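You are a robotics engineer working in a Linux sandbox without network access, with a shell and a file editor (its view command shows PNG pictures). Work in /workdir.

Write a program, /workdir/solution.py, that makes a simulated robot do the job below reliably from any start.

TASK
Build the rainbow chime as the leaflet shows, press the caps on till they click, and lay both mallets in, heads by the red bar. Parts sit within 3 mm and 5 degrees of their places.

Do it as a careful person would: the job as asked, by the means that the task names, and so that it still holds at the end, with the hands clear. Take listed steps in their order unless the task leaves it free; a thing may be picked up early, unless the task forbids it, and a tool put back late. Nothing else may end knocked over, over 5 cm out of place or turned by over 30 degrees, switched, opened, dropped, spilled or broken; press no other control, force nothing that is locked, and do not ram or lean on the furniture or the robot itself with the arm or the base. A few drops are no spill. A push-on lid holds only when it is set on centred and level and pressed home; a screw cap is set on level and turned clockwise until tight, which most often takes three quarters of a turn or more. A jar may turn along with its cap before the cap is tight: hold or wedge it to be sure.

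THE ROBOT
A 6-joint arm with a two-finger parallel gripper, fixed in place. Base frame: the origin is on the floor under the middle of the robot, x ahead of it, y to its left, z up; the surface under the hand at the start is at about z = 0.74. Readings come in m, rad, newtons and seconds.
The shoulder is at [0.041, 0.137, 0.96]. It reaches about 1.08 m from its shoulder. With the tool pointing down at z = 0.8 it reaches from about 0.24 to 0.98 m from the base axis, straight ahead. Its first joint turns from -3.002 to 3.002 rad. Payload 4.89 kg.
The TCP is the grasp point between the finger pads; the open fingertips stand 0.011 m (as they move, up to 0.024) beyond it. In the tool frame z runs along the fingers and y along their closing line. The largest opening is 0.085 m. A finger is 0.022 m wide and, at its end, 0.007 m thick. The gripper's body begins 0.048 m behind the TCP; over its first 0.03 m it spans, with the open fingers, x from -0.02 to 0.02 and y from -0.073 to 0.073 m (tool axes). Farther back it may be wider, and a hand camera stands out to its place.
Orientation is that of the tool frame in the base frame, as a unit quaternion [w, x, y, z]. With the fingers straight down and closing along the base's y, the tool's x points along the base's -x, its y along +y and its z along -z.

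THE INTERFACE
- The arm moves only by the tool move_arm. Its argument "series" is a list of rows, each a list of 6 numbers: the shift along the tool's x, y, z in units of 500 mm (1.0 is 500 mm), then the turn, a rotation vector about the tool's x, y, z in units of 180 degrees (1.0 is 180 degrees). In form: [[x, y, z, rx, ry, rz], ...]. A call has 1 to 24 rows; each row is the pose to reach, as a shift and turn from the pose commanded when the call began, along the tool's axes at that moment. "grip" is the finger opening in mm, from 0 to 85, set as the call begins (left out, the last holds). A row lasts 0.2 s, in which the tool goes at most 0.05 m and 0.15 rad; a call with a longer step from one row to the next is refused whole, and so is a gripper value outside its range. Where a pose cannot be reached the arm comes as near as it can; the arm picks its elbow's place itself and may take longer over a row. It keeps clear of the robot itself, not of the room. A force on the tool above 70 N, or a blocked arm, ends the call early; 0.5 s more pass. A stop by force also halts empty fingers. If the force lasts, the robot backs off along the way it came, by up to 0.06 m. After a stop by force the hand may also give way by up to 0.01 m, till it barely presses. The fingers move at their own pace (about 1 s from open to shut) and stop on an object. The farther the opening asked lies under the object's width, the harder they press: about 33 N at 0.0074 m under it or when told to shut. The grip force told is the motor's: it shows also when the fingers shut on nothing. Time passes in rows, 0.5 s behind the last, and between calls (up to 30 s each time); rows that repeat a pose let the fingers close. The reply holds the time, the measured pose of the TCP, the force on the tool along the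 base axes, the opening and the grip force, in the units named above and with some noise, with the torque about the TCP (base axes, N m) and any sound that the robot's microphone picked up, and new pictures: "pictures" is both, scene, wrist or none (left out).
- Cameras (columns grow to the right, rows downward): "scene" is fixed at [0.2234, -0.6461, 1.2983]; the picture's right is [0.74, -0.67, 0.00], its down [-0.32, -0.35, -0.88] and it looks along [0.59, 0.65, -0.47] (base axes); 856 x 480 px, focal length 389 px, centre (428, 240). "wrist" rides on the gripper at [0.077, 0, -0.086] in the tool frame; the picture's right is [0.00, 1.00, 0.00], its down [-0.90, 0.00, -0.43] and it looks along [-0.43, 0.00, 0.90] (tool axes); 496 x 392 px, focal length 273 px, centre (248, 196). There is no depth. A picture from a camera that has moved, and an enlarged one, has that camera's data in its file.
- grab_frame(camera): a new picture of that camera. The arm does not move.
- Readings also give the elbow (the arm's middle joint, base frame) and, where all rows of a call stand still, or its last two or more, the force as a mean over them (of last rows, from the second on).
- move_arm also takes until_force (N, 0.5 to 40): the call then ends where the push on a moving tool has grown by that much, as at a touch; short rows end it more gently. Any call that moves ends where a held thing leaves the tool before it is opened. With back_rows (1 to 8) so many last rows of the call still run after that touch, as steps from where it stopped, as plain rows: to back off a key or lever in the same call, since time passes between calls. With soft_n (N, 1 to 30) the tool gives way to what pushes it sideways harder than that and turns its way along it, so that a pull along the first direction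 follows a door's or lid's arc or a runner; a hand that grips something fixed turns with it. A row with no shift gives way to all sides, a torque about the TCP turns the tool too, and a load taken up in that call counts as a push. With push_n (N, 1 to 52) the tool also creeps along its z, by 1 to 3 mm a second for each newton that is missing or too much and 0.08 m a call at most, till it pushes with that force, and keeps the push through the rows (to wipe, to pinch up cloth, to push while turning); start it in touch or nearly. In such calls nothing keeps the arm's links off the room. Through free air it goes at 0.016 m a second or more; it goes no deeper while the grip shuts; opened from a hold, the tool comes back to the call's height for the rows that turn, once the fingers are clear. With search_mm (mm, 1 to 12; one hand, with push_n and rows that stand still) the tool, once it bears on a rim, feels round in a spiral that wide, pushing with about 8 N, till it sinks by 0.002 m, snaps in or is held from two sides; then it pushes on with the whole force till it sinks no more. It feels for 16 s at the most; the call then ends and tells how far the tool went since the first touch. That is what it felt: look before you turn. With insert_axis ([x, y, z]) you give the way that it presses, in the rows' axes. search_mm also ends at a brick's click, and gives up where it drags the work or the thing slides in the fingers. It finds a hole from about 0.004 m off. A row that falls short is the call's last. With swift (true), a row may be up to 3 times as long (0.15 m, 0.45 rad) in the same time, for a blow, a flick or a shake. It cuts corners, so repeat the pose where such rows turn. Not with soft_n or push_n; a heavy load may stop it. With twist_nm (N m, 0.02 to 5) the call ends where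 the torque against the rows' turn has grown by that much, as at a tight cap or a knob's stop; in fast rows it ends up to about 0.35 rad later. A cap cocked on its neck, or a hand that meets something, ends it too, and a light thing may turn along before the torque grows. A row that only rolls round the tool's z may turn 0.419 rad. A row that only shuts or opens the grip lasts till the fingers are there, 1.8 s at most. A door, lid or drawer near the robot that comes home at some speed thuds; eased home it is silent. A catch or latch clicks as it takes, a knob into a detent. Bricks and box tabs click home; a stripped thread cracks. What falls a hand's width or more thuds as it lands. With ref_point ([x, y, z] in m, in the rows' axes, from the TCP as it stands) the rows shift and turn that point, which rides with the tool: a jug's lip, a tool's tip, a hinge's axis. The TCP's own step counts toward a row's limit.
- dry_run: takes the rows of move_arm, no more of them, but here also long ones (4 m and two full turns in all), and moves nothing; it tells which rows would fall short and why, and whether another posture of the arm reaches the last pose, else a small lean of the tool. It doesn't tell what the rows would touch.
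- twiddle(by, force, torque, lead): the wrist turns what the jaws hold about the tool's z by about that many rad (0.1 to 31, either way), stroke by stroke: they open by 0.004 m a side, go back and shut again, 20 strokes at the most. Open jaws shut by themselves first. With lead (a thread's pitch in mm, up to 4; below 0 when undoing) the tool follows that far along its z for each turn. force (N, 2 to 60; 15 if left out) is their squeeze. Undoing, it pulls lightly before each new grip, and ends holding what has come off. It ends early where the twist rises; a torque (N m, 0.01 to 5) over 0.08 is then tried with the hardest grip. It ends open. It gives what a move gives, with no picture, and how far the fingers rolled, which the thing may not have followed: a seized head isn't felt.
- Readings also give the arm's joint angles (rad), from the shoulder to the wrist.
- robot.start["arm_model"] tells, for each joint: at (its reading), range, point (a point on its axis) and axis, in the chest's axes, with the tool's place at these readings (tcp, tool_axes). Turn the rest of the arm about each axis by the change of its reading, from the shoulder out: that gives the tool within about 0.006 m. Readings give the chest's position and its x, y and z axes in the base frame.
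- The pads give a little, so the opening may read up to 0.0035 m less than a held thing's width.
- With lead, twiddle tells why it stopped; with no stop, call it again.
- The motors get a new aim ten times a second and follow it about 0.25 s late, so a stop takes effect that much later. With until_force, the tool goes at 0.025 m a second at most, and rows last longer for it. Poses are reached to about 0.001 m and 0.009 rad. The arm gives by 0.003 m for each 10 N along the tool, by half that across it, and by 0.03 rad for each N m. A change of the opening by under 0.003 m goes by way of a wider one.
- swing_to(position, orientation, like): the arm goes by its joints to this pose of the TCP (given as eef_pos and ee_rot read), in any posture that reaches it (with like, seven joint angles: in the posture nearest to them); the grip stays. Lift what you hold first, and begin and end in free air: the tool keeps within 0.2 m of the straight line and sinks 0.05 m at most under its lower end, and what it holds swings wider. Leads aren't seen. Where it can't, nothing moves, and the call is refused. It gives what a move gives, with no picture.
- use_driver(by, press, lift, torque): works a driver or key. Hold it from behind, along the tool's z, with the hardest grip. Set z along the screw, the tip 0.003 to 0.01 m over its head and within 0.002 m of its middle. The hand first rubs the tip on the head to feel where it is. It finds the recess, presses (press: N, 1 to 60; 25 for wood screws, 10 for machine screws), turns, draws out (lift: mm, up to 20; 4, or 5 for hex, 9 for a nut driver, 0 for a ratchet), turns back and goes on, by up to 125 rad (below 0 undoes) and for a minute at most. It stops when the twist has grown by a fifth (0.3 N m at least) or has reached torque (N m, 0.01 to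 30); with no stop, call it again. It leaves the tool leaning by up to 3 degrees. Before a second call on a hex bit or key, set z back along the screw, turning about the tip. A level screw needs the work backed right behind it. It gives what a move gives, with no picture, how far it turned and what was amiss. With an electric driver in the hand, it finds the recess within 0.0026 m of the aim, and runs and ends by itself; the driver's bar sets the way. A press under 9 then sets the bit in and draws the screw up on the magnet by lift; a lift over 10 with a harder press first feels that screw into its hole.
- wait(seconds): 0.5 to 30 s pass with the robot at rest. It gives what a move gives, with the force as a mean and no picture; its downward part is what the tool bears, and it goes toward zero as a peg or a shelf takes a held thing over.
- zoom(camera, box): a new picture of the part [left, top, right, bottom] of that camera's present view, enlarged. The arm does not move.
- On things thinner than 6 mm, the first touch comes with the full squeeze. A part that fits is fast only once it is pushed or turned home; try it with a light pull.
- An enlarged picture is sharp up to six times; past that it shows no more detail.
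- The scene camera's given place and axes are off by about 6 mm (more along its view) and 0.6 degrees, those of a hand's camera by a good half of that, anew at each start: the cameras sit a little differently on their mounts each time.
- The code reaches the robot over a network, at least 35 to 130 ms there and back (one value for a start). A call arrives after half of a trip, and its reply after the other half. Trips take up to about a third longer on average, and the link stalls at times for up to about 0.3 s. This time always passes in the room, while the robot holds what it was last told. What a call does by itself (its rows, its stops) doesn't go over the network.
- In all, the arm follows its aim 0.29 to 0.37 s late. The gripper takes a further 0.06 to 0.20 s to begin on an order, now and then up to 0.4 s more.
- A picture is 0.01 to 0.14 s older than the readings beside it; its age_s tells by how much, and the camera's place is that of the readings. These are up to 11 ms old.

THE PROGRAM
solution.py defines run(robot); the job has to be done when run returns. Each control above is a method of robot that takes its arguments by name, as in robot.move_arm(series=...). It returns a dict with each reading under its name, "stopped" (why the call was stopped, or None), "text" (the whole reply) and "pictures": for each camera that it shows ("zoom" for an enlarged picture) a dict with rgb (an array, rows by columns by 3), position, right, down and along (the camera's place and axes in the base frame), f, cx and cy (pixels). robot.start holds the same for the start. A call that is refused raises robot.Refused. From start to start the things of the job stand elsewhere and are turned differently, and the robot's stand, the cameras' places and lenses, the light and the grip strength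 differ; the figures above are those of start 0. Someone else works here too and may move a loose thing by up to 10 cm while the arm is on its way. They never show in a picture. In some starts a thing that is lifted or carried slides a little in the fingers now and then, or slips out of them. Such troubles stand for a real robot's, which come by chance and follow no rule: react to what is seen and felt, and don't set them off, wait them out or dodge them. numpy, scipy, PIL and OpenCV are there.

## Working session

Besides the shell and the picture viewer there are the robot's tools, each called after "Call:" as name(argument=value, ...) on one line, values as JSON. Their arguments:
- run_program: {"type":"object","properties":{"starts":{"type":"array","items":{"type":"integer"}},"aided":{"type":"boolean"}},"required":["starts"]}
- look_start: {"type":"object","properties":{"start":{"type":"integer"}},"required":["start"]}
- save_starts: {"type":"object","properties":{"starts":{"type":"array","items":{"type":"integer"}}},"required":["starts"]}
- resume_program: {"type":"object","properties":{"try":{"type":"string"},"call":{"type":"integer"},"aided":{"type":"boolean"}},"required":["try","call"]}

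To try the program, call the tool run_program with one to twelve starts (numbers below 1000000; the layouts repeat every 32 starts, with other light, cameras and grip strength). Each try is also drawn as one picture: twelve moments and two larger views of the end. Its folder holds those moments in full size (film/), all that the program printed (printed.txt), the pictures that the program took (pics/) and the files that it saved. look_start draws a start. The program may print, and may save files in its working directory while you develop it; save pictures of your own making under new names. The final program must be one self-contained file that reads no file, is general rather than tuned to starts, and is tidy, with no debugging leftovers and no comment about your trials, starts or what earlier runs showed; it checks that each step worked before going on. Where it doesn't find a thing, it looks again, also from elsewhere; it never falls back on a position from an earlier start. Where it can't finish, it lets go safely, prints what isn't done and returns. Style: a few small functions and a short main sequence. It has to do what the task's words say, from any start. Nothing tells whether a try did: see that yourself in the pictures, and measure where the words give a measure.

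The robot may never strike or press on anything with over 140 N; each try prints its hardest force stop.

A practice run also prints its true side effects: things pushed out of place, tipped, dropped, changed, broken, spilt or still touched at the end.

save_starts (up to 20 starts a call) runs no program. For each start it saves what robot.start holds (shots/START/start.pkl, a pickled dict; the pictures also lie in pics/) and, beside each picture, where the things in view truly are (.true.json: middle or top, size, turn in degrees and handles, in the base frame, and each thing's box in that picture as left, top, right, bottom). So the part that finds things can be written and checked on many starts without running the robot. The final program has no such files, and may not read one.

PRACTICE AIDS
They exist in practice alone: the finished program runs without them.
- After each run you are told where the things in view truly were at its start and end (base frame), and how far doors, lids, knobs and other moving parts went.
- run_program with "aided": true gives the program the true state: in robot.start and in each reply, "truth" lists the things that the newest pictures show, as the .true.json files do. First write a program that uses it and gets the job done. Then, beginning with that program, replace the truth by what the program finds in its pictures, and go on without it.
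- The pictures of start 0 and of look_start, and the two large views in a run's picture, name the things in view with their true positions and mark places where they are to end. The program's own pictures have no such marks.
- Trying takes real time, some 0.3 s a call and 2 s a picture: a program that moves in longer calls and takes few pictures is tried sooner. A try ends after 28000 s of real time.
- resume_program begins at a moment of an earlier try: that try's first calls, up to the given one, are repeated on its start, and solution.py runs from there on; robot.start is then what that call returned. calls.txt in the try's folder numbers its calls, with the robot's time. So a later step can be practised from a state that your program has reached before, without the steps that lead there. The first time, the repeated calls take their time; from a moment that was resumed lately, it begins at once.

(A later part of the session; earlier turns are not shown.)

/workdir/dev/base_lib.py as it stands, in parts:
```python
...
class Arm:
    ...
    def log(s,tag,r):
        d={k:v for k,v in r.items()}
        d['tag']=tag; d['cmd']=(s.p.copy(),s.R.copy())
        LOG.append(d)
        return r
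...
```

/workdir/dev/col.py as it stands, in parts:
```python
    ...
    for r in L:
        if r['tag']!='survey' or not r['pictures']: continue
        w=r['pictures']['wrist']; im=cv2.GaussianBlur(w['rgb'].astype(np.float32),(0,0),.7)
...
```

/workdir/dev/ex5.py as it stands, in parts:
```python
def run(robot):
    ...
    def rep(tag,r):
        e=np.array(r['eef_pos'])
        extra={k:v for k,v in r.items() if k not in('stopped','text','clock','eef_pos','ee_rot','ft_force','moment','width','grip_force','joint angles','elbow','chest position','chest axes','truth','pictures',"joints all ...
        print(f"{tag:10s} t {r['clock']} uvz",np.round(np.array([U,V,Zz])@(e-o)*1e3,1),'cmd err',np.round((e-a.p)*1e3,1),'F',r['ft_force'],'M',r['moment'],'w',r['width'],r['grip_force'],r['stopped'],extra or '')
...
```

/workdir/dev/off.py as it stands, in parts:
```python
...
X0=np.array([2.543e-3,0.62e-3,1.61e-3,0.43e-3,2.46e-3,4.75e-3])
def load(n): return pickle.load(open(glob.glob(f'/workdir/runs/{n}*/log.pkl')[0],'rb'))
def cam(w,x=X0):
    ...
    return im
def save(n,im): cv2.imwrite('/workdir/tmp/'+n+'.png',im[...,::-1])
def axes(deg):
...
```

```bash
cd /workdir; df -h . | tail -1; mkdir -p src; cat > src/a_geometry.py <<'E'
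"""Builds the rainbow chime by the wrist camera and the force sensor. Lengths are in mm."""
import itertools
from dataclasses import dataclass, field

import cv2
import numpy as np
from numpy.linalg import inv, norm
from scipy.ndimage import gaussian_filter1d
from scipy.spatial.transform import Rotation

DEG = np.pi / 180
X, Y, Z = np.eye(3)
RANDOM = np.random.default_rng(0)


# ---------------------------------------------------------------- poses (4 x 4 matrices)

def pose(xyz=(0, 0, 0), turn=(0, 0, 0)):
    out = np.eye(4)
    out[:3, :3] = cv2.Rodrigues(np.array(turn, float))[0]
    out[:3, 3] = xyz
    return out


def spin(axis, degrees):
    return pose(turn=axis * degrees * DEG)


def apply(frame, points):
    return points @ frame[:3, :3].T + frame[:3, 3]


def raised(frame, height):
    return pose(Z * height) @ frame


def gap(a, b):
    """Shift and rotation vector that lead from a to b, in a's axes."""
    step = inv(a) @ b
    return np.r_[step[:3, 3], Rotation.from_matrix(step[:3, :3]).as_rotvec()]


def nudged(frame, step, axes=np.eye(3)):
    """The frame shifted and turned about its own origin by a 6-vector given in these axes."""
    out = pose(turn=axes @ step[3:]) @ frame
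    out[:3, 3] = frame[:3, 3] + axes @ step[:3]
    return out


def unit(vectors):
    return vectors / (norm(vectors, axis=-1, keepdims=True) + 1e-9)
E
cat > src/b_kit.py <<'E'


# ---------------------------------------------------------------- the kit and the hand

def box(xs, ys, zs):
    return np.array(list(itertools.product(xs, ys, zs)), float)


def circle(x, y, z, radius, count=32):
    angle = np.linspace(0, 2 * np.pi, count, endpoint=False)
    return np.c_[x + radius * np.cos(angle), y + radius * np.sin(angle), np.full(count, z)]


def lathe(*rings):
    """A round solid about z, from (z, radius) pairs."""
    return np.vstack([circle(0, 0, z, radius) for z, radius in rings])


def pin_offset(note):
    return 33.6 - 1.8333 * note


@dataclass(eq=False)
class Shape:
    """A kind of thing. Its x runs along it, the fingers close along its y, and z is up."""
    name: str
    solids: list                 # convex pieces, each a set of corners
    colours: list                # (hue, saturation, value) ranges, each as four corners of a ramp
    marks: list = field(default_factory=list)    # outlines on its upper faces
    turns: list = field(default_factory=lambda: [spin(Z, 0), spin(Z, 180)])  # that leave it alike
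    rests: list = field(default_factory=lambda: [spin(X, 0)])                # ways it can lie
    stand: float = 0             # its usual height over the table
    width: float = 0
    grip: tuple = (0, 0, 0)      # the lowest point that the fingertips should reach

    @property
    def corners(self):
        return np.vstack(self.solids)


def painted(hue, spread):
    return [((hue - spread - 6, hue - spread, hue + spread, hue + spread + 6), (.2, .45, 2, 3), (.2, .4, 8, 9))]


def bar(note, colour, hue, spread):
    half = (121.4 - 6.667 * note) / 2
    holes = [circle(side * pin_offset(note), 0, 4, 3.1) for side in (-1, 1)]
    return Shape(colour + " bar", [box((-half, half), (-12.5, 12.5), (-4, 4))], painted(hue, spread), holes,
                 stand=10, width=25, grip=(0, 0, -4))


def tooth(foot, top):
    return np.vstack([box(foot, (-6.8, 6.8), [5.45]), box(top, (-6.8, 6.8), [13.75])])


NOTES = range(-3, 4)
PALE_WOOD = ((20, 26, 40, 46), (.15, .3, .55, .7), (.4, .8, 8, 9))
WHITE = ((-99, -98, 400, 401), (-2, -1, .25, .4), (.7, 1.9, 8, 9))
BLACK = ((-99, -98, 400, 401), (-2, -1, .25, .4), (-2, -1, .5, .7))
BARS = [bar(note, *paint) for note, paint in zip(NOTES, [
    ("red", 0, 9), ("orange", 27, 8), ("yellow", 52, 8), ("green", 120, 25),
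    ("teal", 181, 14), ("blue", 223, 14), ("purple", 282, 20)])]
STRIP = Shape("cork strip", [box((-140, 140), (-8, 8), (-4, 4))], [PALE_WOOD],
              [circle(42.04 * note, 0, 4, 2.8) for note in NOTES], stand=10, width=16, grip=(0, 0, -2.5))
CAP = Shape("cap", [lathe((-7.5, 7.5), (4.5, 7.5), (7.5, 5))], [WHITE], [circle(0, 0, 7.5, 5)],
            turns=[spin(Z, angle) for angle in range(0, 360, 15)], width=15, grip=(0, 0, -5))
CRADLE = Shape("cradle", [box((-31.75, 31.75), (-6.8, 6.8), (-13.75, 5.45)), tooth((-11.5, 11.5), (-8.5, 8.5)),
                          tooth((22.5, 31.75), (24.8, 31.75)), tooth((-31.75, -22.5), (-31.75, -24.8))],
               [((2, 10, 26, 31), (.2, .35, 2, 3), (.05, .15, 1.1, 1.4))], width=13.8, grip=(0, 0, -2.5))
MALLET = Shape("mallet", [apply(spin(Y, 90), lathe((-90, 5), (107.5, 5))),
                          apply(pose((-95.5, 0, 0)), lathe(*circle(0, 0, 0, 12, 24)[:13, :2]))],
               [PALE_WOOD, BLACK], turns=[spin(X, angle) for angle in range(-30, 31, 10)],
               stand=12, width=10, grip=(-20, 0, -7))
BASE = Shape("base", [np.vstack([circle(u, v, z, 8, 24) for u, v, z in box((-147, 147), (-147, 67), (-18, 0))])],
             [((10, 18, 40, 46), (.25, .4, 2, 3), (.1, .2, 8, 9))],
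             [circle(42 * note, 0, 0, 8) for note in NOTES]
             + [box((u - 7.45, u + 7.45), (-146.5, -81.7), [0])[[0, 1, 3, 2]] for u in (-65, 65)],
             turns=[spin(Z, 0)])
RAILS = [apply(pose((0, side * 33.6, 0), Z * side * -2.5 * DEG), box((-145, 145), (-9, 9), (0, 14)))
         for side in (-1, 1)]
PINS = [box((42 * note - 2, 42 * note + 2), side * pin_offset(note) + np.array([-2, 2]), (14, 35 + 4 * side))
        for note in NOTES for side in (-1, 1)]


def fingertip(opening):
    """How far the fingertips stand beyond the TCP."""
    return np.sqrt(57.15 ** 2 - (opening / 2 - 4.9) ** 2) - 33.4


def fingers(opening):
    """The fingers as convex solids in the tool frame, from the pads back to the hand's body."""
    y, z = opening / 2, fingertip(opening)
    one = [box((-11, 11), (y, y + 7), (z - 38, z)),
           box((-7.5, 7.5), (y + 7, y + 15), (z - 38, z - 12)),
           box((-14, 14), (y, y + 22), (z - 62, z - 36)),
           np.vstack([box((-14, 14), (y + 10, y + 36), [z - 50]), box((-20, 20), (8, 73), [-60])])]
    return one + [solid * (1, -1, 1) for solid in one]
E
cat > src/c_vision.py <<'E'


# ---------------------------------------------------------------- pictures

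class View:
    """A wrist picture with the hand's state. mount is the shared correction of the camera's given pose."""

    def __init__(self, picture, tool, opening, mount):
        axes = np.array([picture[name] for name in ("right", "down", "along")]).T
        self.given = pose(np.array(picture["position"]) * 1000, Rotation.from_matrix(axes).as_rotvec())
        self.focal, self.centre = picture["f"], np.array([picture["cx"], picture["cy"]]) - .5
        self.tool, self.opening, self.mount = tool, opening, mount
        self.rgb = cv2.GaussianBlur(picture["rgb"].astype(np.float32), (0, 0), .6)
        self.tone = (self.rgb - .6 * self.rgb.mean(2, keepdims=True)) / np.percentile(self.rgb, 70)
        self.hidden = self.cover([apply(tool, solid) for solid in fingers(opening)])

    def project(self, points, step=np.zeros(6)):
        local = apply(inv(self.given @ self.mount @ pose(step[:3], step[3:])), points)
        return local[..., :2] / np.maximum(local[..., 2:], 5) * self.focal + self.centre

    def cover(self, solids):
        """The mask of the pixels that these solids fill."""
        mask = np.zeros(self.rgb.shape[:2], np.uint8)
        for solid in solids:
            cv2.fillConvexPoly(mask, cv2.convexHull(np.int32(self.project(solid) * 8)), 1, shift=3)
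        return mask

    def hsv(self):
        """Hue (-30 to 330), saturation and value, with the grey table taken as neutral and of value 1."""
        pixels = self.rgb[self.hidden == 0]
        grey = pixels[(np.ptp(pixels, axis=1) < .22 * pixels.max(1)) & (pixels.max(1) > 35)]
        hsv = cv2.cvtColor(self.rgb / np.median(grey if len(grey) > 500 else pixels.mean(1), axis=0), cv2.COLOR_RGB2HSV)
        hsv[..., 0] = (hsv[..., 0] + 30) % 360 - 30
        return hsv


def sample(image, pixels, outside=0):
    flat = np.float32(pixels).reshape(-1, pixels.shape[-2], 2)
    values = cv2.remap(image, flat, None, cv2.INTER_LINEAR, borderValue=outside)
    return values.reshape(pixels.shape[:-1] + image.shape[2:])


def likeness(view, colours):
    """From 0 to 1, how well each pixel has one of the colours."""
    hsv = view.hsv()
    ramps = [[np.interp(hsv[..., i], ramp, (0, 1, 1, 0)) for i, ramp in enumerate(colour)] for colour in colours]
    return np.float32(np.prod(ramps, axis=1).max(0))


def floor_grid(centre, radius, pitch):
    steps = np.arange(-radius, radius + 1, pitch)
    return centre + steps[None, :, None] * X + steps[:, None, None] * Y


def from_above(views, images, grid):
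    """The mean of the images where they show the grid's points, and the mask of the points shown."""
    total, weight = 0, 0
    for view, image in zip(views, images):
        pixels = view.project(grid)
        near = np.float32(300 / norm(grid - view.given[:3, 3], axis=-1)) ** 4
        shown = near * (sample(1 - view.hidden, pixels) > 0)
        total, weight = total + shown * sample(image, pixels), weight + shown
    return total / (weight + 1e-9), weight > 0


def template(shape, turn, pitch):
    """A kernel that is positive on the shape's footprint and negative round it."""
    half = int(norm(shape.corners, axis=1).max() / pitch + 18 / pitch)
    inside = np.zeros((2 * half + 1,) * 2, np.uint8)
    for solid in shape.solids:
        corners = np.int32((apply(turn, solid)[:, :2] / pitch + half) * 8)
        cv2.fillConvexPoly(inside, cv2.convexHull(corners), 1, shift=3)
    away = cv2.distanceTransform(1 - inside, cv2.DIST_L2, 3) * pitch
    rim = (away > 3) & (away < 13)
    return np.float32(inside / inside.sum() - rim / rim.sum())


def spot(shape, views, centre, radius, rest=np.eye(4), count=12):
    """Rough poses of the shape, lying as rest says, round a point on the floor: (score, pose), best first."""
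    size = np.ptp(shape.corners, axis=0)
    pitch = 4 if min(size[:2]) > 100 else 2
    grid = floor_grid(centre - Z * apply(rest, shape.corners)[:, 2].min(), radius + size[0] / 2, pitch)
    like, shown = from_above(views, [likeness(view, shape.colours) for view in views], grid)
    like = np.float32(np.where(shown, like, cv2.blur(like, (9, 9)) / (cv2.blur(np.float32(shown), (9, 9)) + .1)))
    best, angles = np.zeros(like.shape), np.zeros(like.shape)
    period = 180 if len(shape.turns) == 2 else 360
    for angle in np.arange(0, period, 999 if shape is CAP and rest[2, 2] else np.clip(60 * size[1] / size[0], 3, 6)):
        score = cv2.filter2D(like, -1, template(shape, spin(Z, angle) @ rest, pitch))
        angles[score > best] = angle
        best = np.maximum(best, score)
    found = []
    while len(found) < count and best.max() > .12:
        at = np.unravel_index(best.argmax(), best.shape)
        found.append((best[at], pose(grid[at], Z * angles[at] * DEG) @ rest))
        local = apply(inv(found[-1][1]), grid)
        best[(abs(local) < np.maximum(size * (.5, .7, .7), 14)).all(-1)] = 0
    return found


# ---------------------------------------------------------------- fitting a shape to the edges in pictures

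def along_loop(loop, pixels, spacing):
    """Evenly spaced points on a closed line, and its normals in the picture."""
    steps = np.roll(pixels, -1, axis=0) - pixels
    ends = np.r_[0, np.cumsum(norm(steps, axis=1))]
    count = int(np.clip(ends[-1] / spacing, 12, 250))
    at = (np.arange(count) + .5) * ends[-1] / count
    side = np.searchsorted(ends, at) - 1
    share = ((at - ends[side]) / np.diff(ends)[side])[:, None]
    return loop[side] * (1 - share) + np.roll(loop, -1, axis=0)[side] * share, unit(steps[side, ::-1] * (1, -1))


def outline(shape, frame, view, hidden):
    """The shape's visible edge points in its own frame, their normals in the picture and their groups."""
    filled = view.cover([apply(frame, solid) for solid in shape.solids])
    points, normals, groups = [], [], []
    facing = apply(inv(frame), view.given[:3, 3])[2] > 20
    for index, loop in enumerate(shape.solids + shape.marks * int(facing)):
        pixels, is_solid = view.project(apply(frame, loop)), index < len(shape.solids)
        order = cv2.convexHull(np.float32(pixels), returnPoints=False)[:, 0]
        where, normal = along_loop(loop[order], pixels[order], 4)
        at = view.project(apply(frame, where))
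        keep = sample(hidden, at, 1) == 0
        if is_solid:
            keep &= sample(filled, at + 2 * normal) == 0
        lengthwise = unit(view.project(apply(frame, where + X)) - at)
        points.append(where[keep])
        normals.append(normal[keep])
        groups.append((abs((lengthwise * normal).sum(1)) > .7)[keep] if is_solid else np.full(keep.sum(), 2))
    return np.vstack(points), np.vstack(normals), np.concatenate(groups)


def find_edges(view, pixels, normals, reach):
    """For each pixel, the offset of the likeliest edge along its normal, and how clear that edge is (0 to 1)."""
    offsets = np.arange(-reach - 2, reach + 2.1, .5)
    profile = sample(view.tone, pixels[:, None] + offsets[:, None] * normals[:, None])
    slope = norm(gaussian_filter1d(profile, 1.2, axis=1, order=1, mode="nearest"), axis=2) * 2
    before, here, after = slope[:, :-2], slope[:, 1:-1], slope[:, 2:]
    offsets = offsets[1:-1]
    clear = here / (here + .012) * (here >= before) * (here >= after) * (abs(offsets) <= reach)
    at = np.arange(len(pixels)), (clear * np.sqrt(here) * np.exp(-(offsets / reach) ** 2)).argmax(1)
    fine = .25 * (before[at] - after[at]) / (before[at] - 2 * here[at] + after[at] - 1e-9)
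    return offsets[at[1]] + np.clip(fine, -.25, .25), clear[at]


def match(shape, frame, view, hidden, reach):
    points, normals, groups = outline(shape, frame, view, hidden)
    if len(points) < 12:
        return None
    pixels = view.project(apply(frame, points))
    offsets, clear = find_edges(view, pixels, normals, reach)
    agree = clear * np.exp(-(offsets / 1.5) ** 2)
    support = np.mean([agree[groups == group].mean() for group in range(3) if (groups == group).sum() > 3])
    return dict(view=view, points=points, normals=normals, edges=pixels + offsets[:, None] * normals,
                weights=clear * 6 / np.sqrt(len(points) + 30), support=support)


def solve(matches, place, step, spread, slack):
    """Robust Gauss-Newton steps. place(step) gives the thing's pose; step[6:], if any, moves the camera."""
    def misses(step):
        frame, camera = place(step), step[6:] if len(step) > 6 else np.zeros(6)
        return np.concatenate([((m["view"].project(apply(frame, m["points"]), camera) - m["edges"])
                                * m["normals"]).sum(1) for m in matches])
    probes = np.diag(spread * 1e-3)
    slopes = np.array([misses(step + probe) for probe in probes]).T
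    miss = misses(step)
    slopes = (slopes - miss[:, None]) * 1e3
    weights = np.concatenate([m["weights"] for m in matches]) ** 2 / .3 ** 2
    change = np.zeros(len(step))
    for _ in range(4):
        robust = weights / (1 + ((miss + slopes @ change) / slack) ** 2)
        change = -np.linalg.solve(slopes.T * robust @ slopes + np.eye(len(step)), slopes.T * robust @ miss + step / spread)
    return step + change * spread


def masks(views, screens):
    edge = np.ones((7, 7), np.uint8)
    return [cv2.dilate(view.hidden | view.cover(screens), edge, borderValue=1) for view in views]


def fit(shape, views, guess, spread, axes=np.eye(3), screens=(), tries=1, enough=.7):
    """The pose near the guess that suits the edges best, and its support (0 to 1).

    spread is how far off the guess may be along and about the axes (mm, degrees); screens may hide the shape.
    """
    spread, hidden = np.array(spread) * np.repeat([1, DEG], 3), masks(views, screens)
    best = guess, 0
    for attempt in range(tries):
        step = RANDOM.normal(size=6) * spread * min(attempt / 8, 1)
        for reach in (9, 6, 4, 3, 2, 2):
            matches = [match(shape, nudged(guess, step, axes), *seen, reach) for seen in zip(views, hidden)]
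            if None in matches:
                break
            step = solve(matches, lambda s: nudged(guess, s[:6], axes), step, spread, reach / 4)
        else:
            support = np.mean([m["support"] for m in matches])
            if support > best[1]:
                best = nudged(guess, step, axes), support
        if best[1] > enough:
            break
    return best
E
cat > dev/t.py <<'E'
"""offline helpers on top of the real sources"""
import glob,pickle,sys,os,time,json
src=''.join(open(f).read() for f in sorted(glob.glob('/workdir/src/*.py')))
open('/workdir/tmp/prog.py','w').write(src)
sys.path.insert(0,'/workdir/tmp')
from prog import *
import prog
np.set_printoptions(precision=2,suppress=True,linewidth=200)
M0=pose((2.543,.62,1.61),(.43e-3,2.46e-3,4.75e-3))
def load(n): return pickle.load(open(glob.glob(f'/workdir/runs/{n}*/log.pkl')[0],'rb'))
def toolpose(r):
    q=r['ee_rot']; return pose(np.array(r['eef_pos'])*1000,Rotation.from_quat([*q[1:],q[0]]).as_rotvec())
def oldviews(L,mount):
    out=[]
    for r in L:
        if 'eef_pos' in r: last=r
        for k,p in r['pictures'].items():
            if k!='scene':
                v=View(p,toolpose(last),last['width']*1000,mount); v.tag=r['tag']; v.raw=p['rgb']; v.truth=r.get('truth'); v.kind=k; out.append(v)
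    return out
def save(n,ims,cols=3):
    if isinstance(ims,list):
        h=max(i.shape[0] for i in ims); w=max(i.shape[1] for i in ims); cols=min(cols,len(ims))
        W=np.zeros((h*((len(ims)+cols-1)//cols),w*cols,3),np.uint8)
        for k,i in enumerate(ims): W[k//cols*h:k//cols*h+i.shape[0],k%cols*w:k%cols*w+i.shape[1]]=i
        ims=W
    cv2.imwrite('/workdir/tmp/'+n+'.png',ims[...,::-1])
def overlay(v,shape=None,T=None,screens=(),txt='',crop=False,size=(496,392),hand=False):
    im=v.raw.copy(); s=1; o=np.zeros(2)
    if shape is not None:
        hid=masks([v],screens)[0]; m=match(shape,T,v,hid,2)
        px=v.project(apply(T,shape.corners))
        if crop:
            lo,hi=np.clip(px.min(0)-12,0,[495,391]),np.clip(px.max(0)+12,0,[495,391]); s=min(size[0]/(hi[0]-lo[0]+1),size[1]/(hi[1]-lo[1]+1),8); o=(lo+hi)/2-np.array(size)/2/s
    if not crop or shape is None: s=size[0]/496
    im=cv2.warpAffine(im,np.array([[s,0,-o[0]*s],[0,s,-o[1]*s]]),size,flags=cv2.INTER_CUBIC)
    if hand:
        for sol in fingers(v.opening):
            cv2.polylines(im,[cv2.convexHull(np.int32((v.project(apply(v.tool,sol))-o)*s))],True,(0,255,255),1)
    if shape is not None and m:
        p=v.project(apply(T,m['points'])); d=norm(m['edges']-p,axis=1)
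        for q,e,w in zip(p,d,m['weights']):
            cv2.circle(im,tuple(np.int32((q-o)*s*8)),8,(0,255,0) if e<1 and w>0 else (255,0,255),-1,cv2.LINE_AA,3)
    cv2.putText(im,txt,(3,13),0,.45,(0,0,0),3); cv2.putText(im,txt,(3,13),0,.45,(255,255,0),1)
    return im
def show(T):
    return np.r_[T[:3,3],Rotation.from_matrix(T[:3,:3]).as_euler('xyz',degrees=True)]
E
cat > dev/t1.py <<'E'
from t import *
V=oldviews(load('007'),M0)
print([(i,v.tag,v.kind[0],round(v.opening)) for i,v in enumerate(V)])
save('m',[overlay(V[i],hand=True,txt=str(i)) for i in (0,1,5,24,47,len(V)-1)])
E
cd dev; python t1.py
```

```text
/dev/vda        252G  1.8G   80G   3% /
[(0, 'start', 'w', 85), (1, 'go', 'w', 30), (2, 'go', 'w', 30), (3, 'shut', 'w', 16), (4, 'zoom', 'z', 16), (5, 'lift', 'w', 16), (6, 'zoom', 'z', 16), (7, 'go', 'w', 16), (8, 'still', 'w', 16), (9, 'still', 'w', 16), (10, 'open', 'w', 24), (11, 'up', 'w', 24), (12, 'go', 'w', 30), (13, 'go', 'w', 30), (14, 'shut', 'w', 16), (15, 'zoom', 'z', 16), (16, 'lift', 'w', 16), (17, 'zoom', 'z', 16), (18, 'go', 'w', 16), (19, 'still', 'w', 16), (20, 'still', 'w', 16), (21, 'open', 'w', 24), (22, 'up', 'w', 24), (23, 'go', 'w', 36), (24, 'go', 'w', 36), (25, 'shut', 'w', 25), (26, 'zoom', 'z', 25), (27, 'lift', 'w', 25), (28, 'zoom', 'z', 25), (29, 'go', 'w', 25), (30, 'still', 'w', 25), (31, 'still', 'w', 25), (32, 'open', 'w', 32), (33, 'up', 'w', 32), (34, 'go', 'w', 36), (35, 'go', 'w', 36), (36, 'shut', 'w', 25), (37, 'zoom', 'z', 25), (38, 'lift', 'w', 25), (39, 'zoom', 'z', 25), (40, 'go', 'w', 25), (41, 'still', 'w', 25), (42, 'still', 'w', 25), (43, 'open', 'w', 32), (44, 'up', 'w', 32), (45, 'go', 'w', 30), (46, 'go', 'w', 30), (47, 'shut', 'w', 15), (48, 'zoom', 'z', 15), (49, 'lift', 'w', 15), (50, 'zoom', 'z', 15), (51,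 'go', 'w', 15), (52, 'still', 'w', 15), (53, 'zoom', 'z', 15), (54, 'open', 'w', 24), (55, 'up', 'w', 24), (56, 'go', 'w', 30), (57, 'go', 'w', 30), (58, 'shut', 'w', 15), (59, 'zoom', 'z', 15), (60, 'lift', 'w', 15), (61, 'zoom', 'z', 15), (62, 'go', 'w', 15), (63, 'still', 'w', 15), (64, 'zoom', 'z', 15), (65, 'open', 'w', 24), (66, 'up', 'w', 24), (67, 'go', 'w', 30), (68, 'go', 'w', 30), (69, 'shut', 'w', 14), (70, 'zoom', 'z', 14), (71, 'lift', 'w', 14), (72, 'zoom', 'z', 14), (73, 'go', 'w', 14), (74, 'still', 'w', 14), (75, 'open', 'w', 24), (76, 'up', 'w', 24), (77, 'go', 'w', 30), (78, 'go', 'w', 30), (79, 'shut', 'w', 14), (80, 'zoom', 'z', 14), (81, 'lift', 'w', 14), (82, 'zoom', 'z', 14), (83, 'go', 'w', 14), (84, 'still', 'w', 14), (85, 'open', 'w', 24), (86, 'up', 'w', 24), (87, 'go', 'w', 24), (88, 'go', 'w', 24), (89, 'shut', 'w', 10), (90, 'zoom', 'z', 10), (91, 'lift', 'w', 10), (92, 'zoom', 'z', 10), (93, 'go', 'w', 10), (94, 'still', 'w', 10), (95, 'open', 'w', 20), (96, 'up', 'w', 20), (97, 'go', 'w', 24), (98, 'go', 'w', 24), (99, 'shut', 'w', 10), (100, 'zoom', 'z', 10), (101, 'lift', 'w', 10), (102, 'zoom', 'z', 10), (103, 'go', 'w', 10), (104, 'still', 'w', 10), (105, 'open', 'w', 21), (106, 'up', 'w', 21), (107, 'go', 'w', 85)]
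```

View /workdir/tmp/m.png

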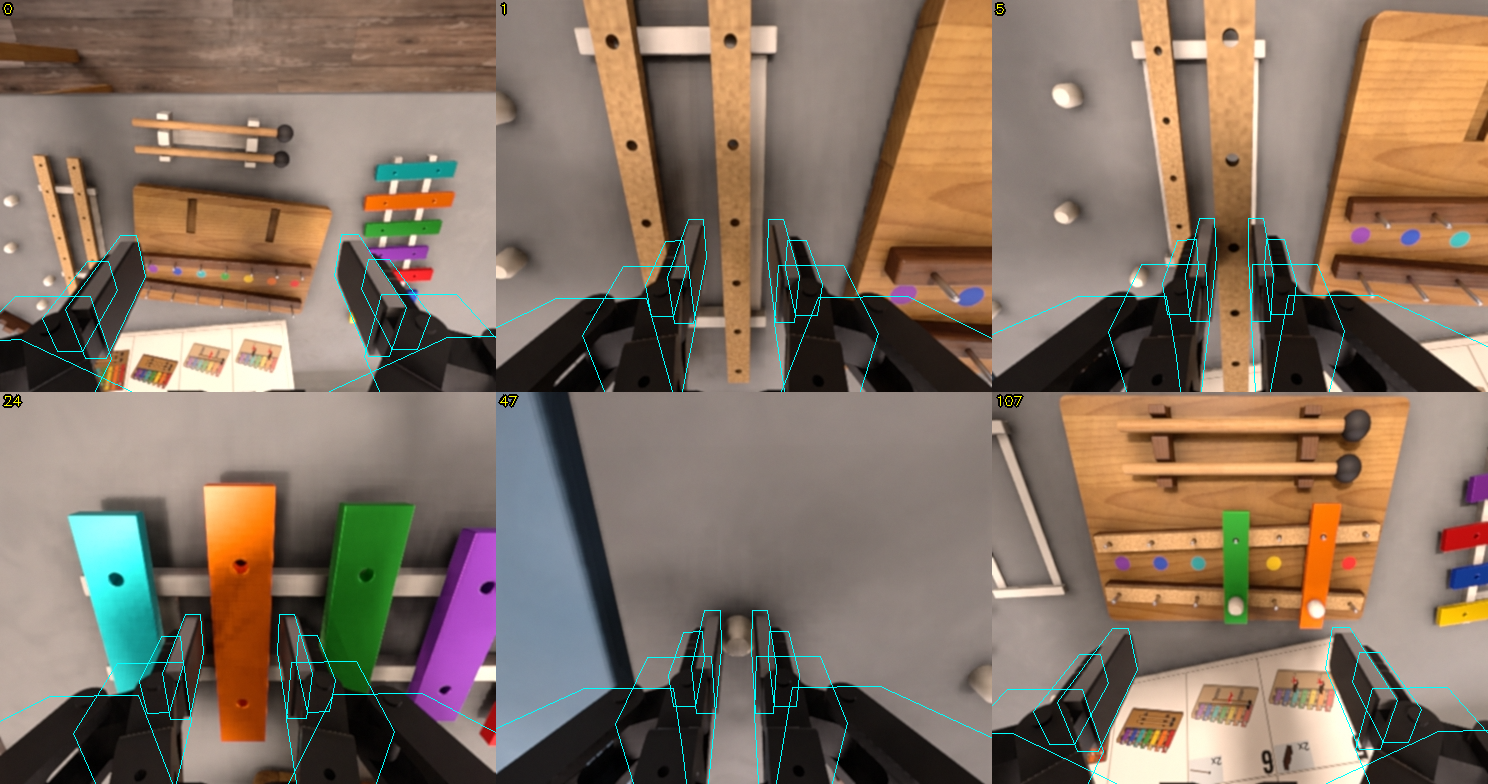

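```bash
cd /workdir; sed -i 's/box((-14, 14), (y, y + 22), (z - 62, z - 36))/box((-13, 13), (y + 1, y + 19), (z - 62, z - 40))/; s/box((-14, 14), (y + 10, y + 36), \[z - 50\]), box((-20, 20), (8, 73), \[-60\])/box((-13, 13), (y + 10, y + 40), [z - 53]), box((-20, 20), (8, 73), [-60])/' src/b_kit.py; cat > dev/t2.py <<'E'
from t import *
V=oldviews(load('007'),M0)
ims=[]
for shape,ids,z,x in ((STRIP,(3,5,7,8,14,16,18),21.5,0),(BARS[1],(25,27,29,30),19,0),(BARS[3],(36,38,40,41),19,0),(CAP,(48,50,53,59,61,64),19,0),(CRADLE,(69,70,71,72,73,80,82,83),23,0),(MALLET,(89,91,93,101,103),17,-20)):
    for i in ids:
        v=V[i]; res=[]
        t=time.time()
        for k in range(4):
            off=RANDOM.normal(size=6)*[3,0,2,0,4*DEG,0]*(k>0)*(.5 if shape is CAP else 1)
            g=v.tool@nudged(pose((x,0,z))@spin(Y,180),off)
            T,s=fit(shape,[v],g,(3,.7,3,1.5,5,.7),v.tool[:3,:3],tries=30)
            res.append(np.r_[gap(pose(),inv(v.tool)@T@spin(Y,180))*[1,1,1,1/DEG,1/DEG,1/DEG],s])
            if k==0: T0=T
        res=np.array(res)
        print(shape.name,i,v.tag,res[0],'spread',np.ptp(res,axis=0),f'{(time.time()-t)/4:.2f}s')
        if i in (5,7,27,29,40,50,53,71,72,73,91,93): ims.append(overlay(v,shape,T0,txt=f'{i} {res[0][6]:.2f}',crop=True))
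save('m',ims,4)
E
cd dev; python t2.py
```

```text
cork strip 3 shut [-0.59  0.34 20.97  0.18  0.15 -0.1   0.83] spread [0.06 0.03 0.61 0.06 1.13 0.03 0.1 ] 0.11s
cork strip 5 lift [-0.56  0.63 21.7   0.12  0.12 -0.08  0.82] spread [0.03 0.02 0.5  0.06 0.37 0.01 0.1 ] 0.07s
cork strip 7 go [ 0.67  0.41 20.86  0.24  0.24 -0.02  0.75] spread [0.08 0.04 1.04 0.16 1.04 0.03 0.1 ] 0.23s
cork strip 8 still [ 0.94  0.19 20.67  0.23  0.13 -0.03  0.78] spread [0.46 0.01 0.32 0.01 0.03 0.01 0.04] 0.08s
cork strip 14 shut [ 0.18  0.7  19.75  0.19  0.01 -0.02  0.82] spread [0.01 0.02 0.26 0.1  0.19 0.01 0.01] 0.03s
cork strip 16 lift [ 0.3   0.48 20.17  0.13  0.11 -0.01  0.82] spread [0.41 0.   0.03 0.07 0.15 0.   0.09] 0.04s
cork strip 18 go [ 1.56  0.13 19.35  0.15  0.46 -0.03  0.77] spread [0.02 0.01 0.09 0.04 0.03 0.   0.  ] 0.02s
orange bar 25 shut [ 0.43  0.66 18.6  -0.21  0.48  0.16  0.73] spread [0.8  0.02 0.14 0.2  0.37 0.02 0.02] 0.10s
orange bar 27 lift [ 0.19  0.38 18.81  0.35 -0.15  0.1   0.77] spread [2.6  0.34 1.73 1.48 1.03 0.27 0.25] 0.09s
orange bar 29 go [-1.59  0.35 18.98 -0.47 -0.06  0.09  0.8 ] spread [0.01 0.   0.05 0.01 0.03 0.   0.  ] 0.01s
orange bar 30 still [-1.14  0.57 19.3  -0.4  -0.02  0.11  0.8 ] spread [1.05 0.04 0.5  0.08 0.23 0.02 0.06] 0.02s
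green bar 36 shut [-0.7   0.64 18.62  0.11  1.08  0.38  0.73] spread [0.01 0.   0.02 0.01 0.02 0.   0.  ] 0.02s
green bar 38 lift [-0.64  0.52 20.04  0.13 -0.01  0.31  0.71] spread [0.02 0.01 0.09 0.07 0.08 0.   0.  ] 0.01s
green bar 40 go [-1.75  0.29 19.72  0.37 -0.35  0.26  0.82] spread [0.02 0.   0.08 0.04 0.05 0.   0.  ] 0.01s
green bar 41 still [-1.75  0.51 19.62  0.21 -0.47  0.22  0.81] spread [0.01 0.   0.05 0.02 0.04 0.   0.01] 0.01s
cap 48 zoom [-1.06  0.41 19.77  0.22 -1.09  0.11  0.7 ] spread [0.01 0.   0.01 0.01 0.01 0.01 0.  ] 0.06s
cap 50 zoom [-1.55  0.74 19.94 -0.08 -1.3   0.1   0.63] spread [0.02 0.01 0.02 0.13 0.01 0.03 0.  ] 0.33s
cap 53 zoom [-1.42  0.41 19.75  0.01 -0.87  0.02  0.71] spread [0.05 0.02 0.07 0.3  0.03 0.15 0.02] 0.29s
cap 59 zoom [-1.23  0.53 21.65  0.15 -0.92  0.08  0.72] spread [0.71 0.03 0.84 0.07 3.36 0.04 0.06] 0.16s
cap 61 zoom [-1.21  0.54 21.44  0.32 -1.02  0.11  0.62] spread [0.06 0.03 0.08 0.28 0.06 0.06 0.01] 0.44s
cap 64 zoom [-1.6   0.44 21.68  0.09 -0.34  0.09  0.73] spread [0.03 0.02 0.04 0.32 0.01 0.08 0.  ] 0.05s
cradle 69 shut [-0.57 -0.17 24.04  0.67 -0.33  0.08  0.83] spread [ 0.61  0.1   2.3   0.56 11.6   0.23  0.1 ] 0.02s
cradle 70 zoom [-0.34 -0.16 23.52  0.52  0.31  0.1   0.79] spread [0.01 0.   0.06 0.02 0.17 0.01 0.01] 0.06s
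cradle 71 lift [-0.46 -0.18 23.8   0.68  0.3   0.04  0.86] spread [0.05 0.01 0.15 0.02 0.33 0.01 0.02] 0.04s
cradle 72 zoom [-0.22 -0.18 23.18  0.52  1.15  0.04  0.84] spread [0.01 0.   0.04 0.   0.1  0.   0.  ] 0.10s
cradle 73 go [ 2.06  0.69 21.66  0.16 -0.46  0.05  0.71] spread [0.09 0.07 0.4  0.3  1.   0.05 0.01] 0.03s
cradle 80 zoom [-0.42 -0.14 24.55 -0.17 -1.43  0.46  0.81] spread [0.   0.01 0.01 0.02 0.04 0.01 0.01] 0.05s
cradle 82 zoom [-0.41 -0.06 23.43 -0.56  1.2   0.35  0.84] spread [0.01 0.   0.04 0.01 0.1  0.   0.  ] 0.02s
cradle 83 go [ 2.63  0.45 24.51  0.34  8.76  0.39  0.71] spread [0.07 0.07 0.19 0.24 0.3  0.01 0.01] 0.22s
mallet 89 shut [-20.05   0.31  19.48  -0.42   1.97   0.14   0.86] spread [0.02 0.02 0.55 0.12 0.3  0.01 0.  ] 0.02s
mallet 91 lift [-19.82   0.48  19.98  -0.46   2.21   0.09   0.89] spread [0.01 0.   0.24 0.11 0.14 0.   0.  ] 0.02s
mallet 93 go [-19.84  -0.2   16.2   -0.07   0.21   0.02   0.83] spread [0.01 0.04 0.72 0.09 0.44 0.03 0.  ] 0.02s
mallet 101 lift [-19.75   0.04  18.98   0.07   2.44  -0.01   0.9 ] spread [0.   0.01 0.09 0.43 0.03 0.01 0.17] 0.04s
mallet 103 go [-19.7    0.19  15.61   0.29   0.66   0.16   0.8 ] spread [0.01 0.06 0.47 0.3  0.3  0.04 0.  ] 0.04s
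```

View /workdir/tmp/m.png

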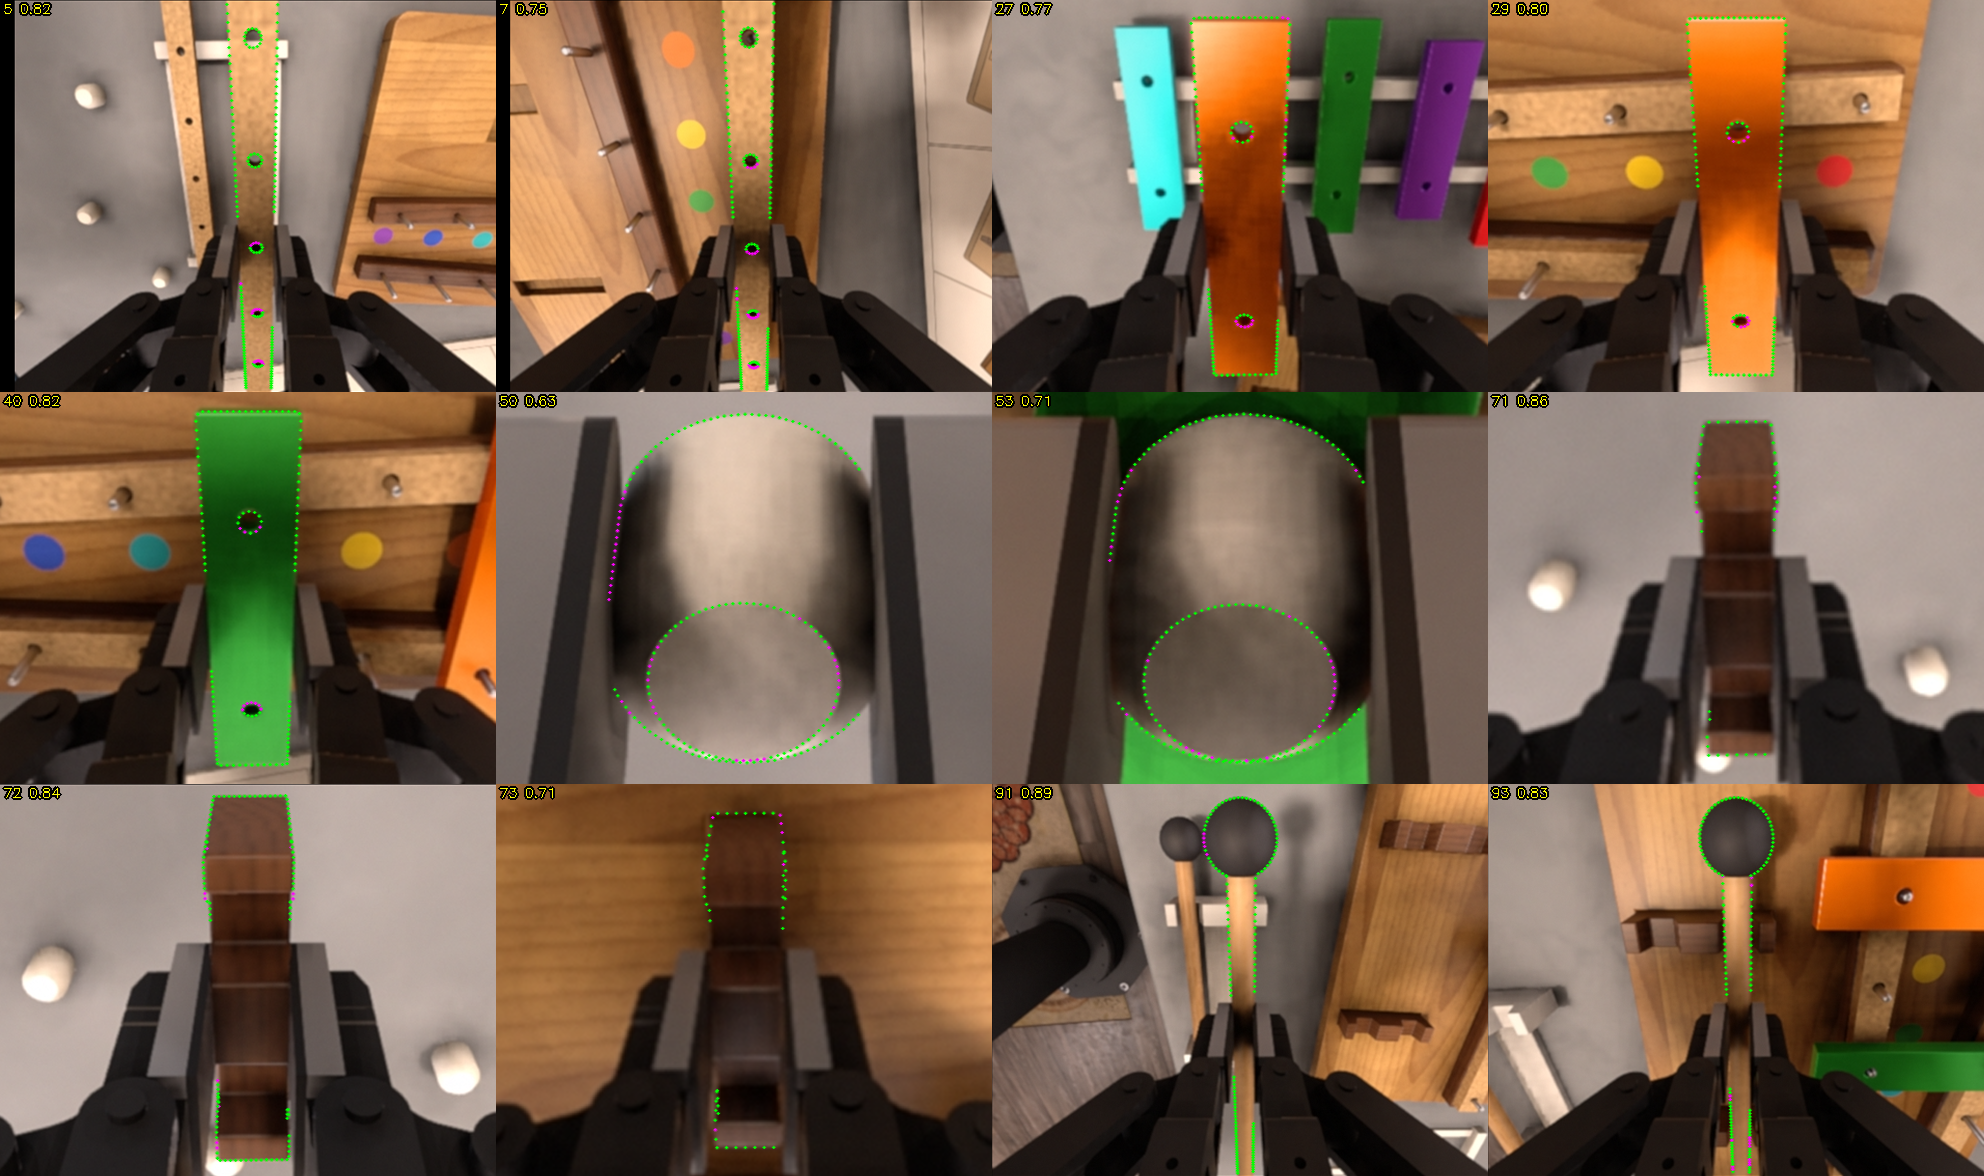

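```bash
cd /workdir/dev; cat > t3.py <<'E'
from t import *
for n in ('007','003','006_start1','006_start2','006_start14'):
    V=[v for v in oldviews(load(n),M0) if v.kind=='wrist']
    A=np.vstack([np.c_[v.given[:3,:3],np.eye(3)] for v in V]); b=np.concatenate([v.given[:3,3]-v.tool[:3,3] for v in V])
    x=np.linalg.lstsq(A,b,rcond=None)[0]; r=(A@x-b).reshape(-1,3)
    rv=np.array([gap(pose(),inv(v.tool)@v.given)[3:] for v in V])
    print(n,len(V),x,'res std',r.std(0),'max',abs(r).max(0),'rot',rv.mean(0)*1e3,rv.std(0)*1e3)
E
python t3.py
cat > t4.py <<'E'
from t import *
C=np.array([780,0,740.])
for s in (0,1,2,3,4,5,8,9,11,12,13,14):
    V=[v for v in oldviews(load(f'006_start{s}/'[:-1]+'/'),np.eye(4)) if v.tag=='survey'] if 0 else [v for v in oldviews(pickle.load(open(f'/workdir/runs/006_start{s}/log.pkl','rb')),np.eye(4)) if v.tag=='survey']
    T={(t['name'],tuple(t['centre'])):t for v in V for t in v.truth}.values()
    t0=time.time(); line=''
    for shape,name,n in [(BASE,'chime base',1),(STRIP,'cork strip',2),(CAP,'pin cap',7),(CRADLE,'mallet cradle',2),(MALLET,'chime mallet',2)]+[(b,b.name.split()[0]+' chime',1) for b in BARS]:
        f=spot(shape,V,C+Z*shape.stand,520,count=n+2)
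        tr=np.array([t['centre'] for t in T if t['name'].startswith(name)])*1000
        d=[min(norm(tr[:,:2]-p[:2,3],axis=1)) for _,p in f]
        line+=f' |{shape.name[:4]} '+' '.join(f'{a*100:.0f}'+(f'({e:.0f})' if e<50 else '') for (a,_),e in zip(f,d))
    print(s,f'{time.time()-t0:.0f}s',line)
E
python t4.py
```

```text
007 86 [  -0.05  -30.35 -114.88    0.55    0.67   -3.3 ] res std [0.16 0.14 0.15] max [0.48 0.36 0.39] rot [-347.97 -348.79 1542.57] [0.74 0.82 0.89]
003 25 [   0.02  -32.2  -110.92    0.51    0.62    1.05] res std [0.14 0.13 0.21] max [0.33 0.33 0.53] rot [-348.7 -349.  1542.5] [0.88 0.99 0.75]
006_start1 9 [  -0.05  -32.41 -111.01    0.78   -0.17    0.8 ] res std [0.12 0.14 0.13] max [0.19 0.25 0.28] rot [-349.31 -348.29 1542.82] [0.47 0.77 0.86]
006_start2 9 [   0.34  -32.15 -111.39   -0.54    0.31    0.82] res std [0.16 0.12 0.24] max [0.33 0.21 0.41] rot [-350.8  -348.71 1540.96] [0.81 0.63 1.03]
006_start14 9 [  -0.1   -32.39 -110.8    -0.55    0.09    0.93] res std [0.13 0.21 0.2 ] max [0.22 0.39 0.39] rot [-349.53 -348.42 1543.02] [1.24 0.64 0.6 ]
0 15s  |base 80(39) 42 33 |cork 90(3) 88(4) 50 49 |cap 46 44 43 42 42 42 41 41 39 |crad 89(2) 78(2) 64 61 |mall 76(3) 71 67 62(2) |red  83(2) 45 35 |oran 87(3) 64 64 |yell 73(4) 35 31 |gree 90(4) 38 37 |teal 91(2) 39 39 |blue 85(3) 34 34 |purp 89(4) 36(49) 35
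1 17s  |base 78(39) 41 33 |cork 85(3) 84(1) 56 52 |cap 59 56 55 51 50 49 49(3) 49 49(4) |crad 87(4) 84(1) 71 67 |mall 65 65 62(2) 58(2) |red  90(1) 40 38 |oran 91(1) 66 66 |yell 91(1) 39 37 |gree 93(3) 41 37 |teal 96(1) 40 40 |blue 93(1) 40 37 |purp 93(1) 39 38
2 17s  |base 81(36) 38 36 |cork 80(8) 79(8) 56 47 |cap 55 53(16) 50(9) 49 48(7) 48 47 44 44(48) |crad 89(4) 78(8) 57 53 |mall 71(9) 68 66 56(11) |red  79(10) 45 32 |oran 81(8) 72 70 |yell 74(12) 32 31 |gree 86(9) 36 35 |teal 87(7) 36 36 |blue 82(11) 35 34 |purp 85(9) 34 33
3 19s  |base 86 45 36 |cork 69(7) 68(7) 46 43 |cap 51 44 42 40 40 40 39 39 39 |crad 89(9) 83(9) 67 66 |mall 73 66(8) 61 58(8) |red  89(6) 36 36 |oran 90(6) 68 68 |yell 80(6) 34 34 |gree 94(7) 38 37 |teal 96(8) 40 39 |blue 88(7) 36 35 |purp 91(6) 37 35
4 18s  |base 76(41) 34 30 |cork 77(5) 73(6) 47 47 |cap 45 40 39 39 39 39 38 38 38 |crad 93(4) 89(5) 69 66 |mall 70 69(5) 67 64(4) |red  90(6) 38 37 |oran 90(3) 65 63 |yell 83(6) 34 34 |gree 93(4) 39 38 |teal 91(3) 39 39 |blue 91(4) 37 35 |purp 93(4) 37(48) 37
5 16s  |base 79(41) 27 27 |cork 69(5) 59(6) 51 47 |cap 41 38 37 37 36 35 35 35 34 |crad 82(5) 72 68(9) 64 |mall 63 59 59(2) 56(4) |red  79(4) 38 35 |oran 86(4) 72 51 |yell 74(4) 31 30 |gree 86(4) 37 36 |teal 86(3) 37 36 |blue 78(4) 41 38 |purp 87(4) 36(48) 33
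8 18s  |base 78(37) 31 30 |cork 83(4) 82(4) 56 52 |cap 57 55(5) 54(5) 54 52 52(4) 51 49(5) 49 |crad 83(2) 76(4) 59 56 |mall 79(5) 76(7) 68 67 |red  86(4) 37 37 |oran 86(3) 75 73 |yell 83(6) 37 36 |gree 91(4) 39 38 |teal 93(4) 40 37 |blue 90(6) 38 37 |purp 91(4) 38 37
9 19s  |base 82(47) 50 30 |cork 58(4) 53 51(4) 48 |cap 61 56 53 52 52(47) 50 48(3) 46 44 |crad 85(5) 83(6) 71 64 |mall 64 57(4) 56(3) 56 |red  68(4) 35 28 |oran 73(6) 63 59 |yell 67(2) 28 27 |gree 67(5) 31 26 |teal 78(6) 34 33 |blue 67(4) 27 25 |purp 69(5) 28(47) 25
11 18s  |base 89(42) 46 41 |cork 90(4) 86(3) 52 47 |cap 46 46 43 43 43 42(4) 42(3) 41 41 |crad 90(2) 85(3) 66 59 |mall 71(5) 66(5) 65 59 |red  83(4) 35 35 |oran 89(3) 68 67 |yell 82(3) 35 34 |gree 91(4) 39 38 |teal 94(4) 40 39 |blue 88(4) 37 35 |purp 91(2) 38 36(49)
12 18s  |base 74(32) 34 32 |cork 82(11) 81(10) 45 42 |cap 57 56 56 55(13) 54 54(11) 52(47) 52(14) 49 |crad 84(9) 82(9) 59 49 |mall 66 64(8) 61(8) 60 |red  91(10) 40 38 |oran 88(7) 71 70 |yell 81(11) 33 32 |gree 94(8) 40 40 |teal 90(8) 36 36 |blue 90(12) 39 37 |purp 97(9) 41(49) 40
13 18s  |base 84(47) 36 32 |cork 75(5) 74(5) 53 51 |cap 57 55 53 51 49 47 47 46 46 |crad 92(7) 90(7) 67 59 |mall 80(4) 71 69 63(5) |red  90(5) 38 38 |oran 90(6) 62 56 |yell 90(6) 39 37 |gree 90(5) 39 38 |teal 91(4) 38 37 |blue 92(5) 40 39 |purp 91(5) 38 36(48)
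14 18s  |base 80(38) 35 33 |cork 62(3) 60 54(2) 49 |cap 44 43 39 39 38 38(34) 36 36 36(5) |crad 86(5) 74(4) 73 61 |mall 67(2) 62(2) 57 53 |red  88(1) 37 35 |oran 85(2) 49 49 |yell 72(0) 34 25 |gree 95(1) 40 38 |teal 94(2) 38 37 |blue 89(4) 34 34 |purp 94(2) 39 37(50)
```

```bash
cd /workdir/dev; cat > t5.py <<'E'
from t import *
C=np.array([780,0,745.]); ims=[]
for s in (5,9,12):
    V=[v for v in oldviews(pickle.load(open(f'/workdir/runs/006_start{s}/log.pkl','rb')),np.eye(4)) if v.tag=='survey']
    g=floor_grid(C,700,2)[:,130:610]
    rgb=np.dstack([from_above(V,[np.float32(v.raw[...,c]) for v in V],g)[0] for c in range(3)]).astype(np.uint8)
    w=from_above(V,[likeness(v,CAP.colours) for v in V],g)[0]
    ims+=[rgb.transpose(1,0,2)[::-1,::-1],np.dstack([w*255]*3).astype(np.uint8).transpose(1,0,2)[::-1,::-1]]
save('m',ims,2)
E
python t5.py
```

```text
(no output)
```

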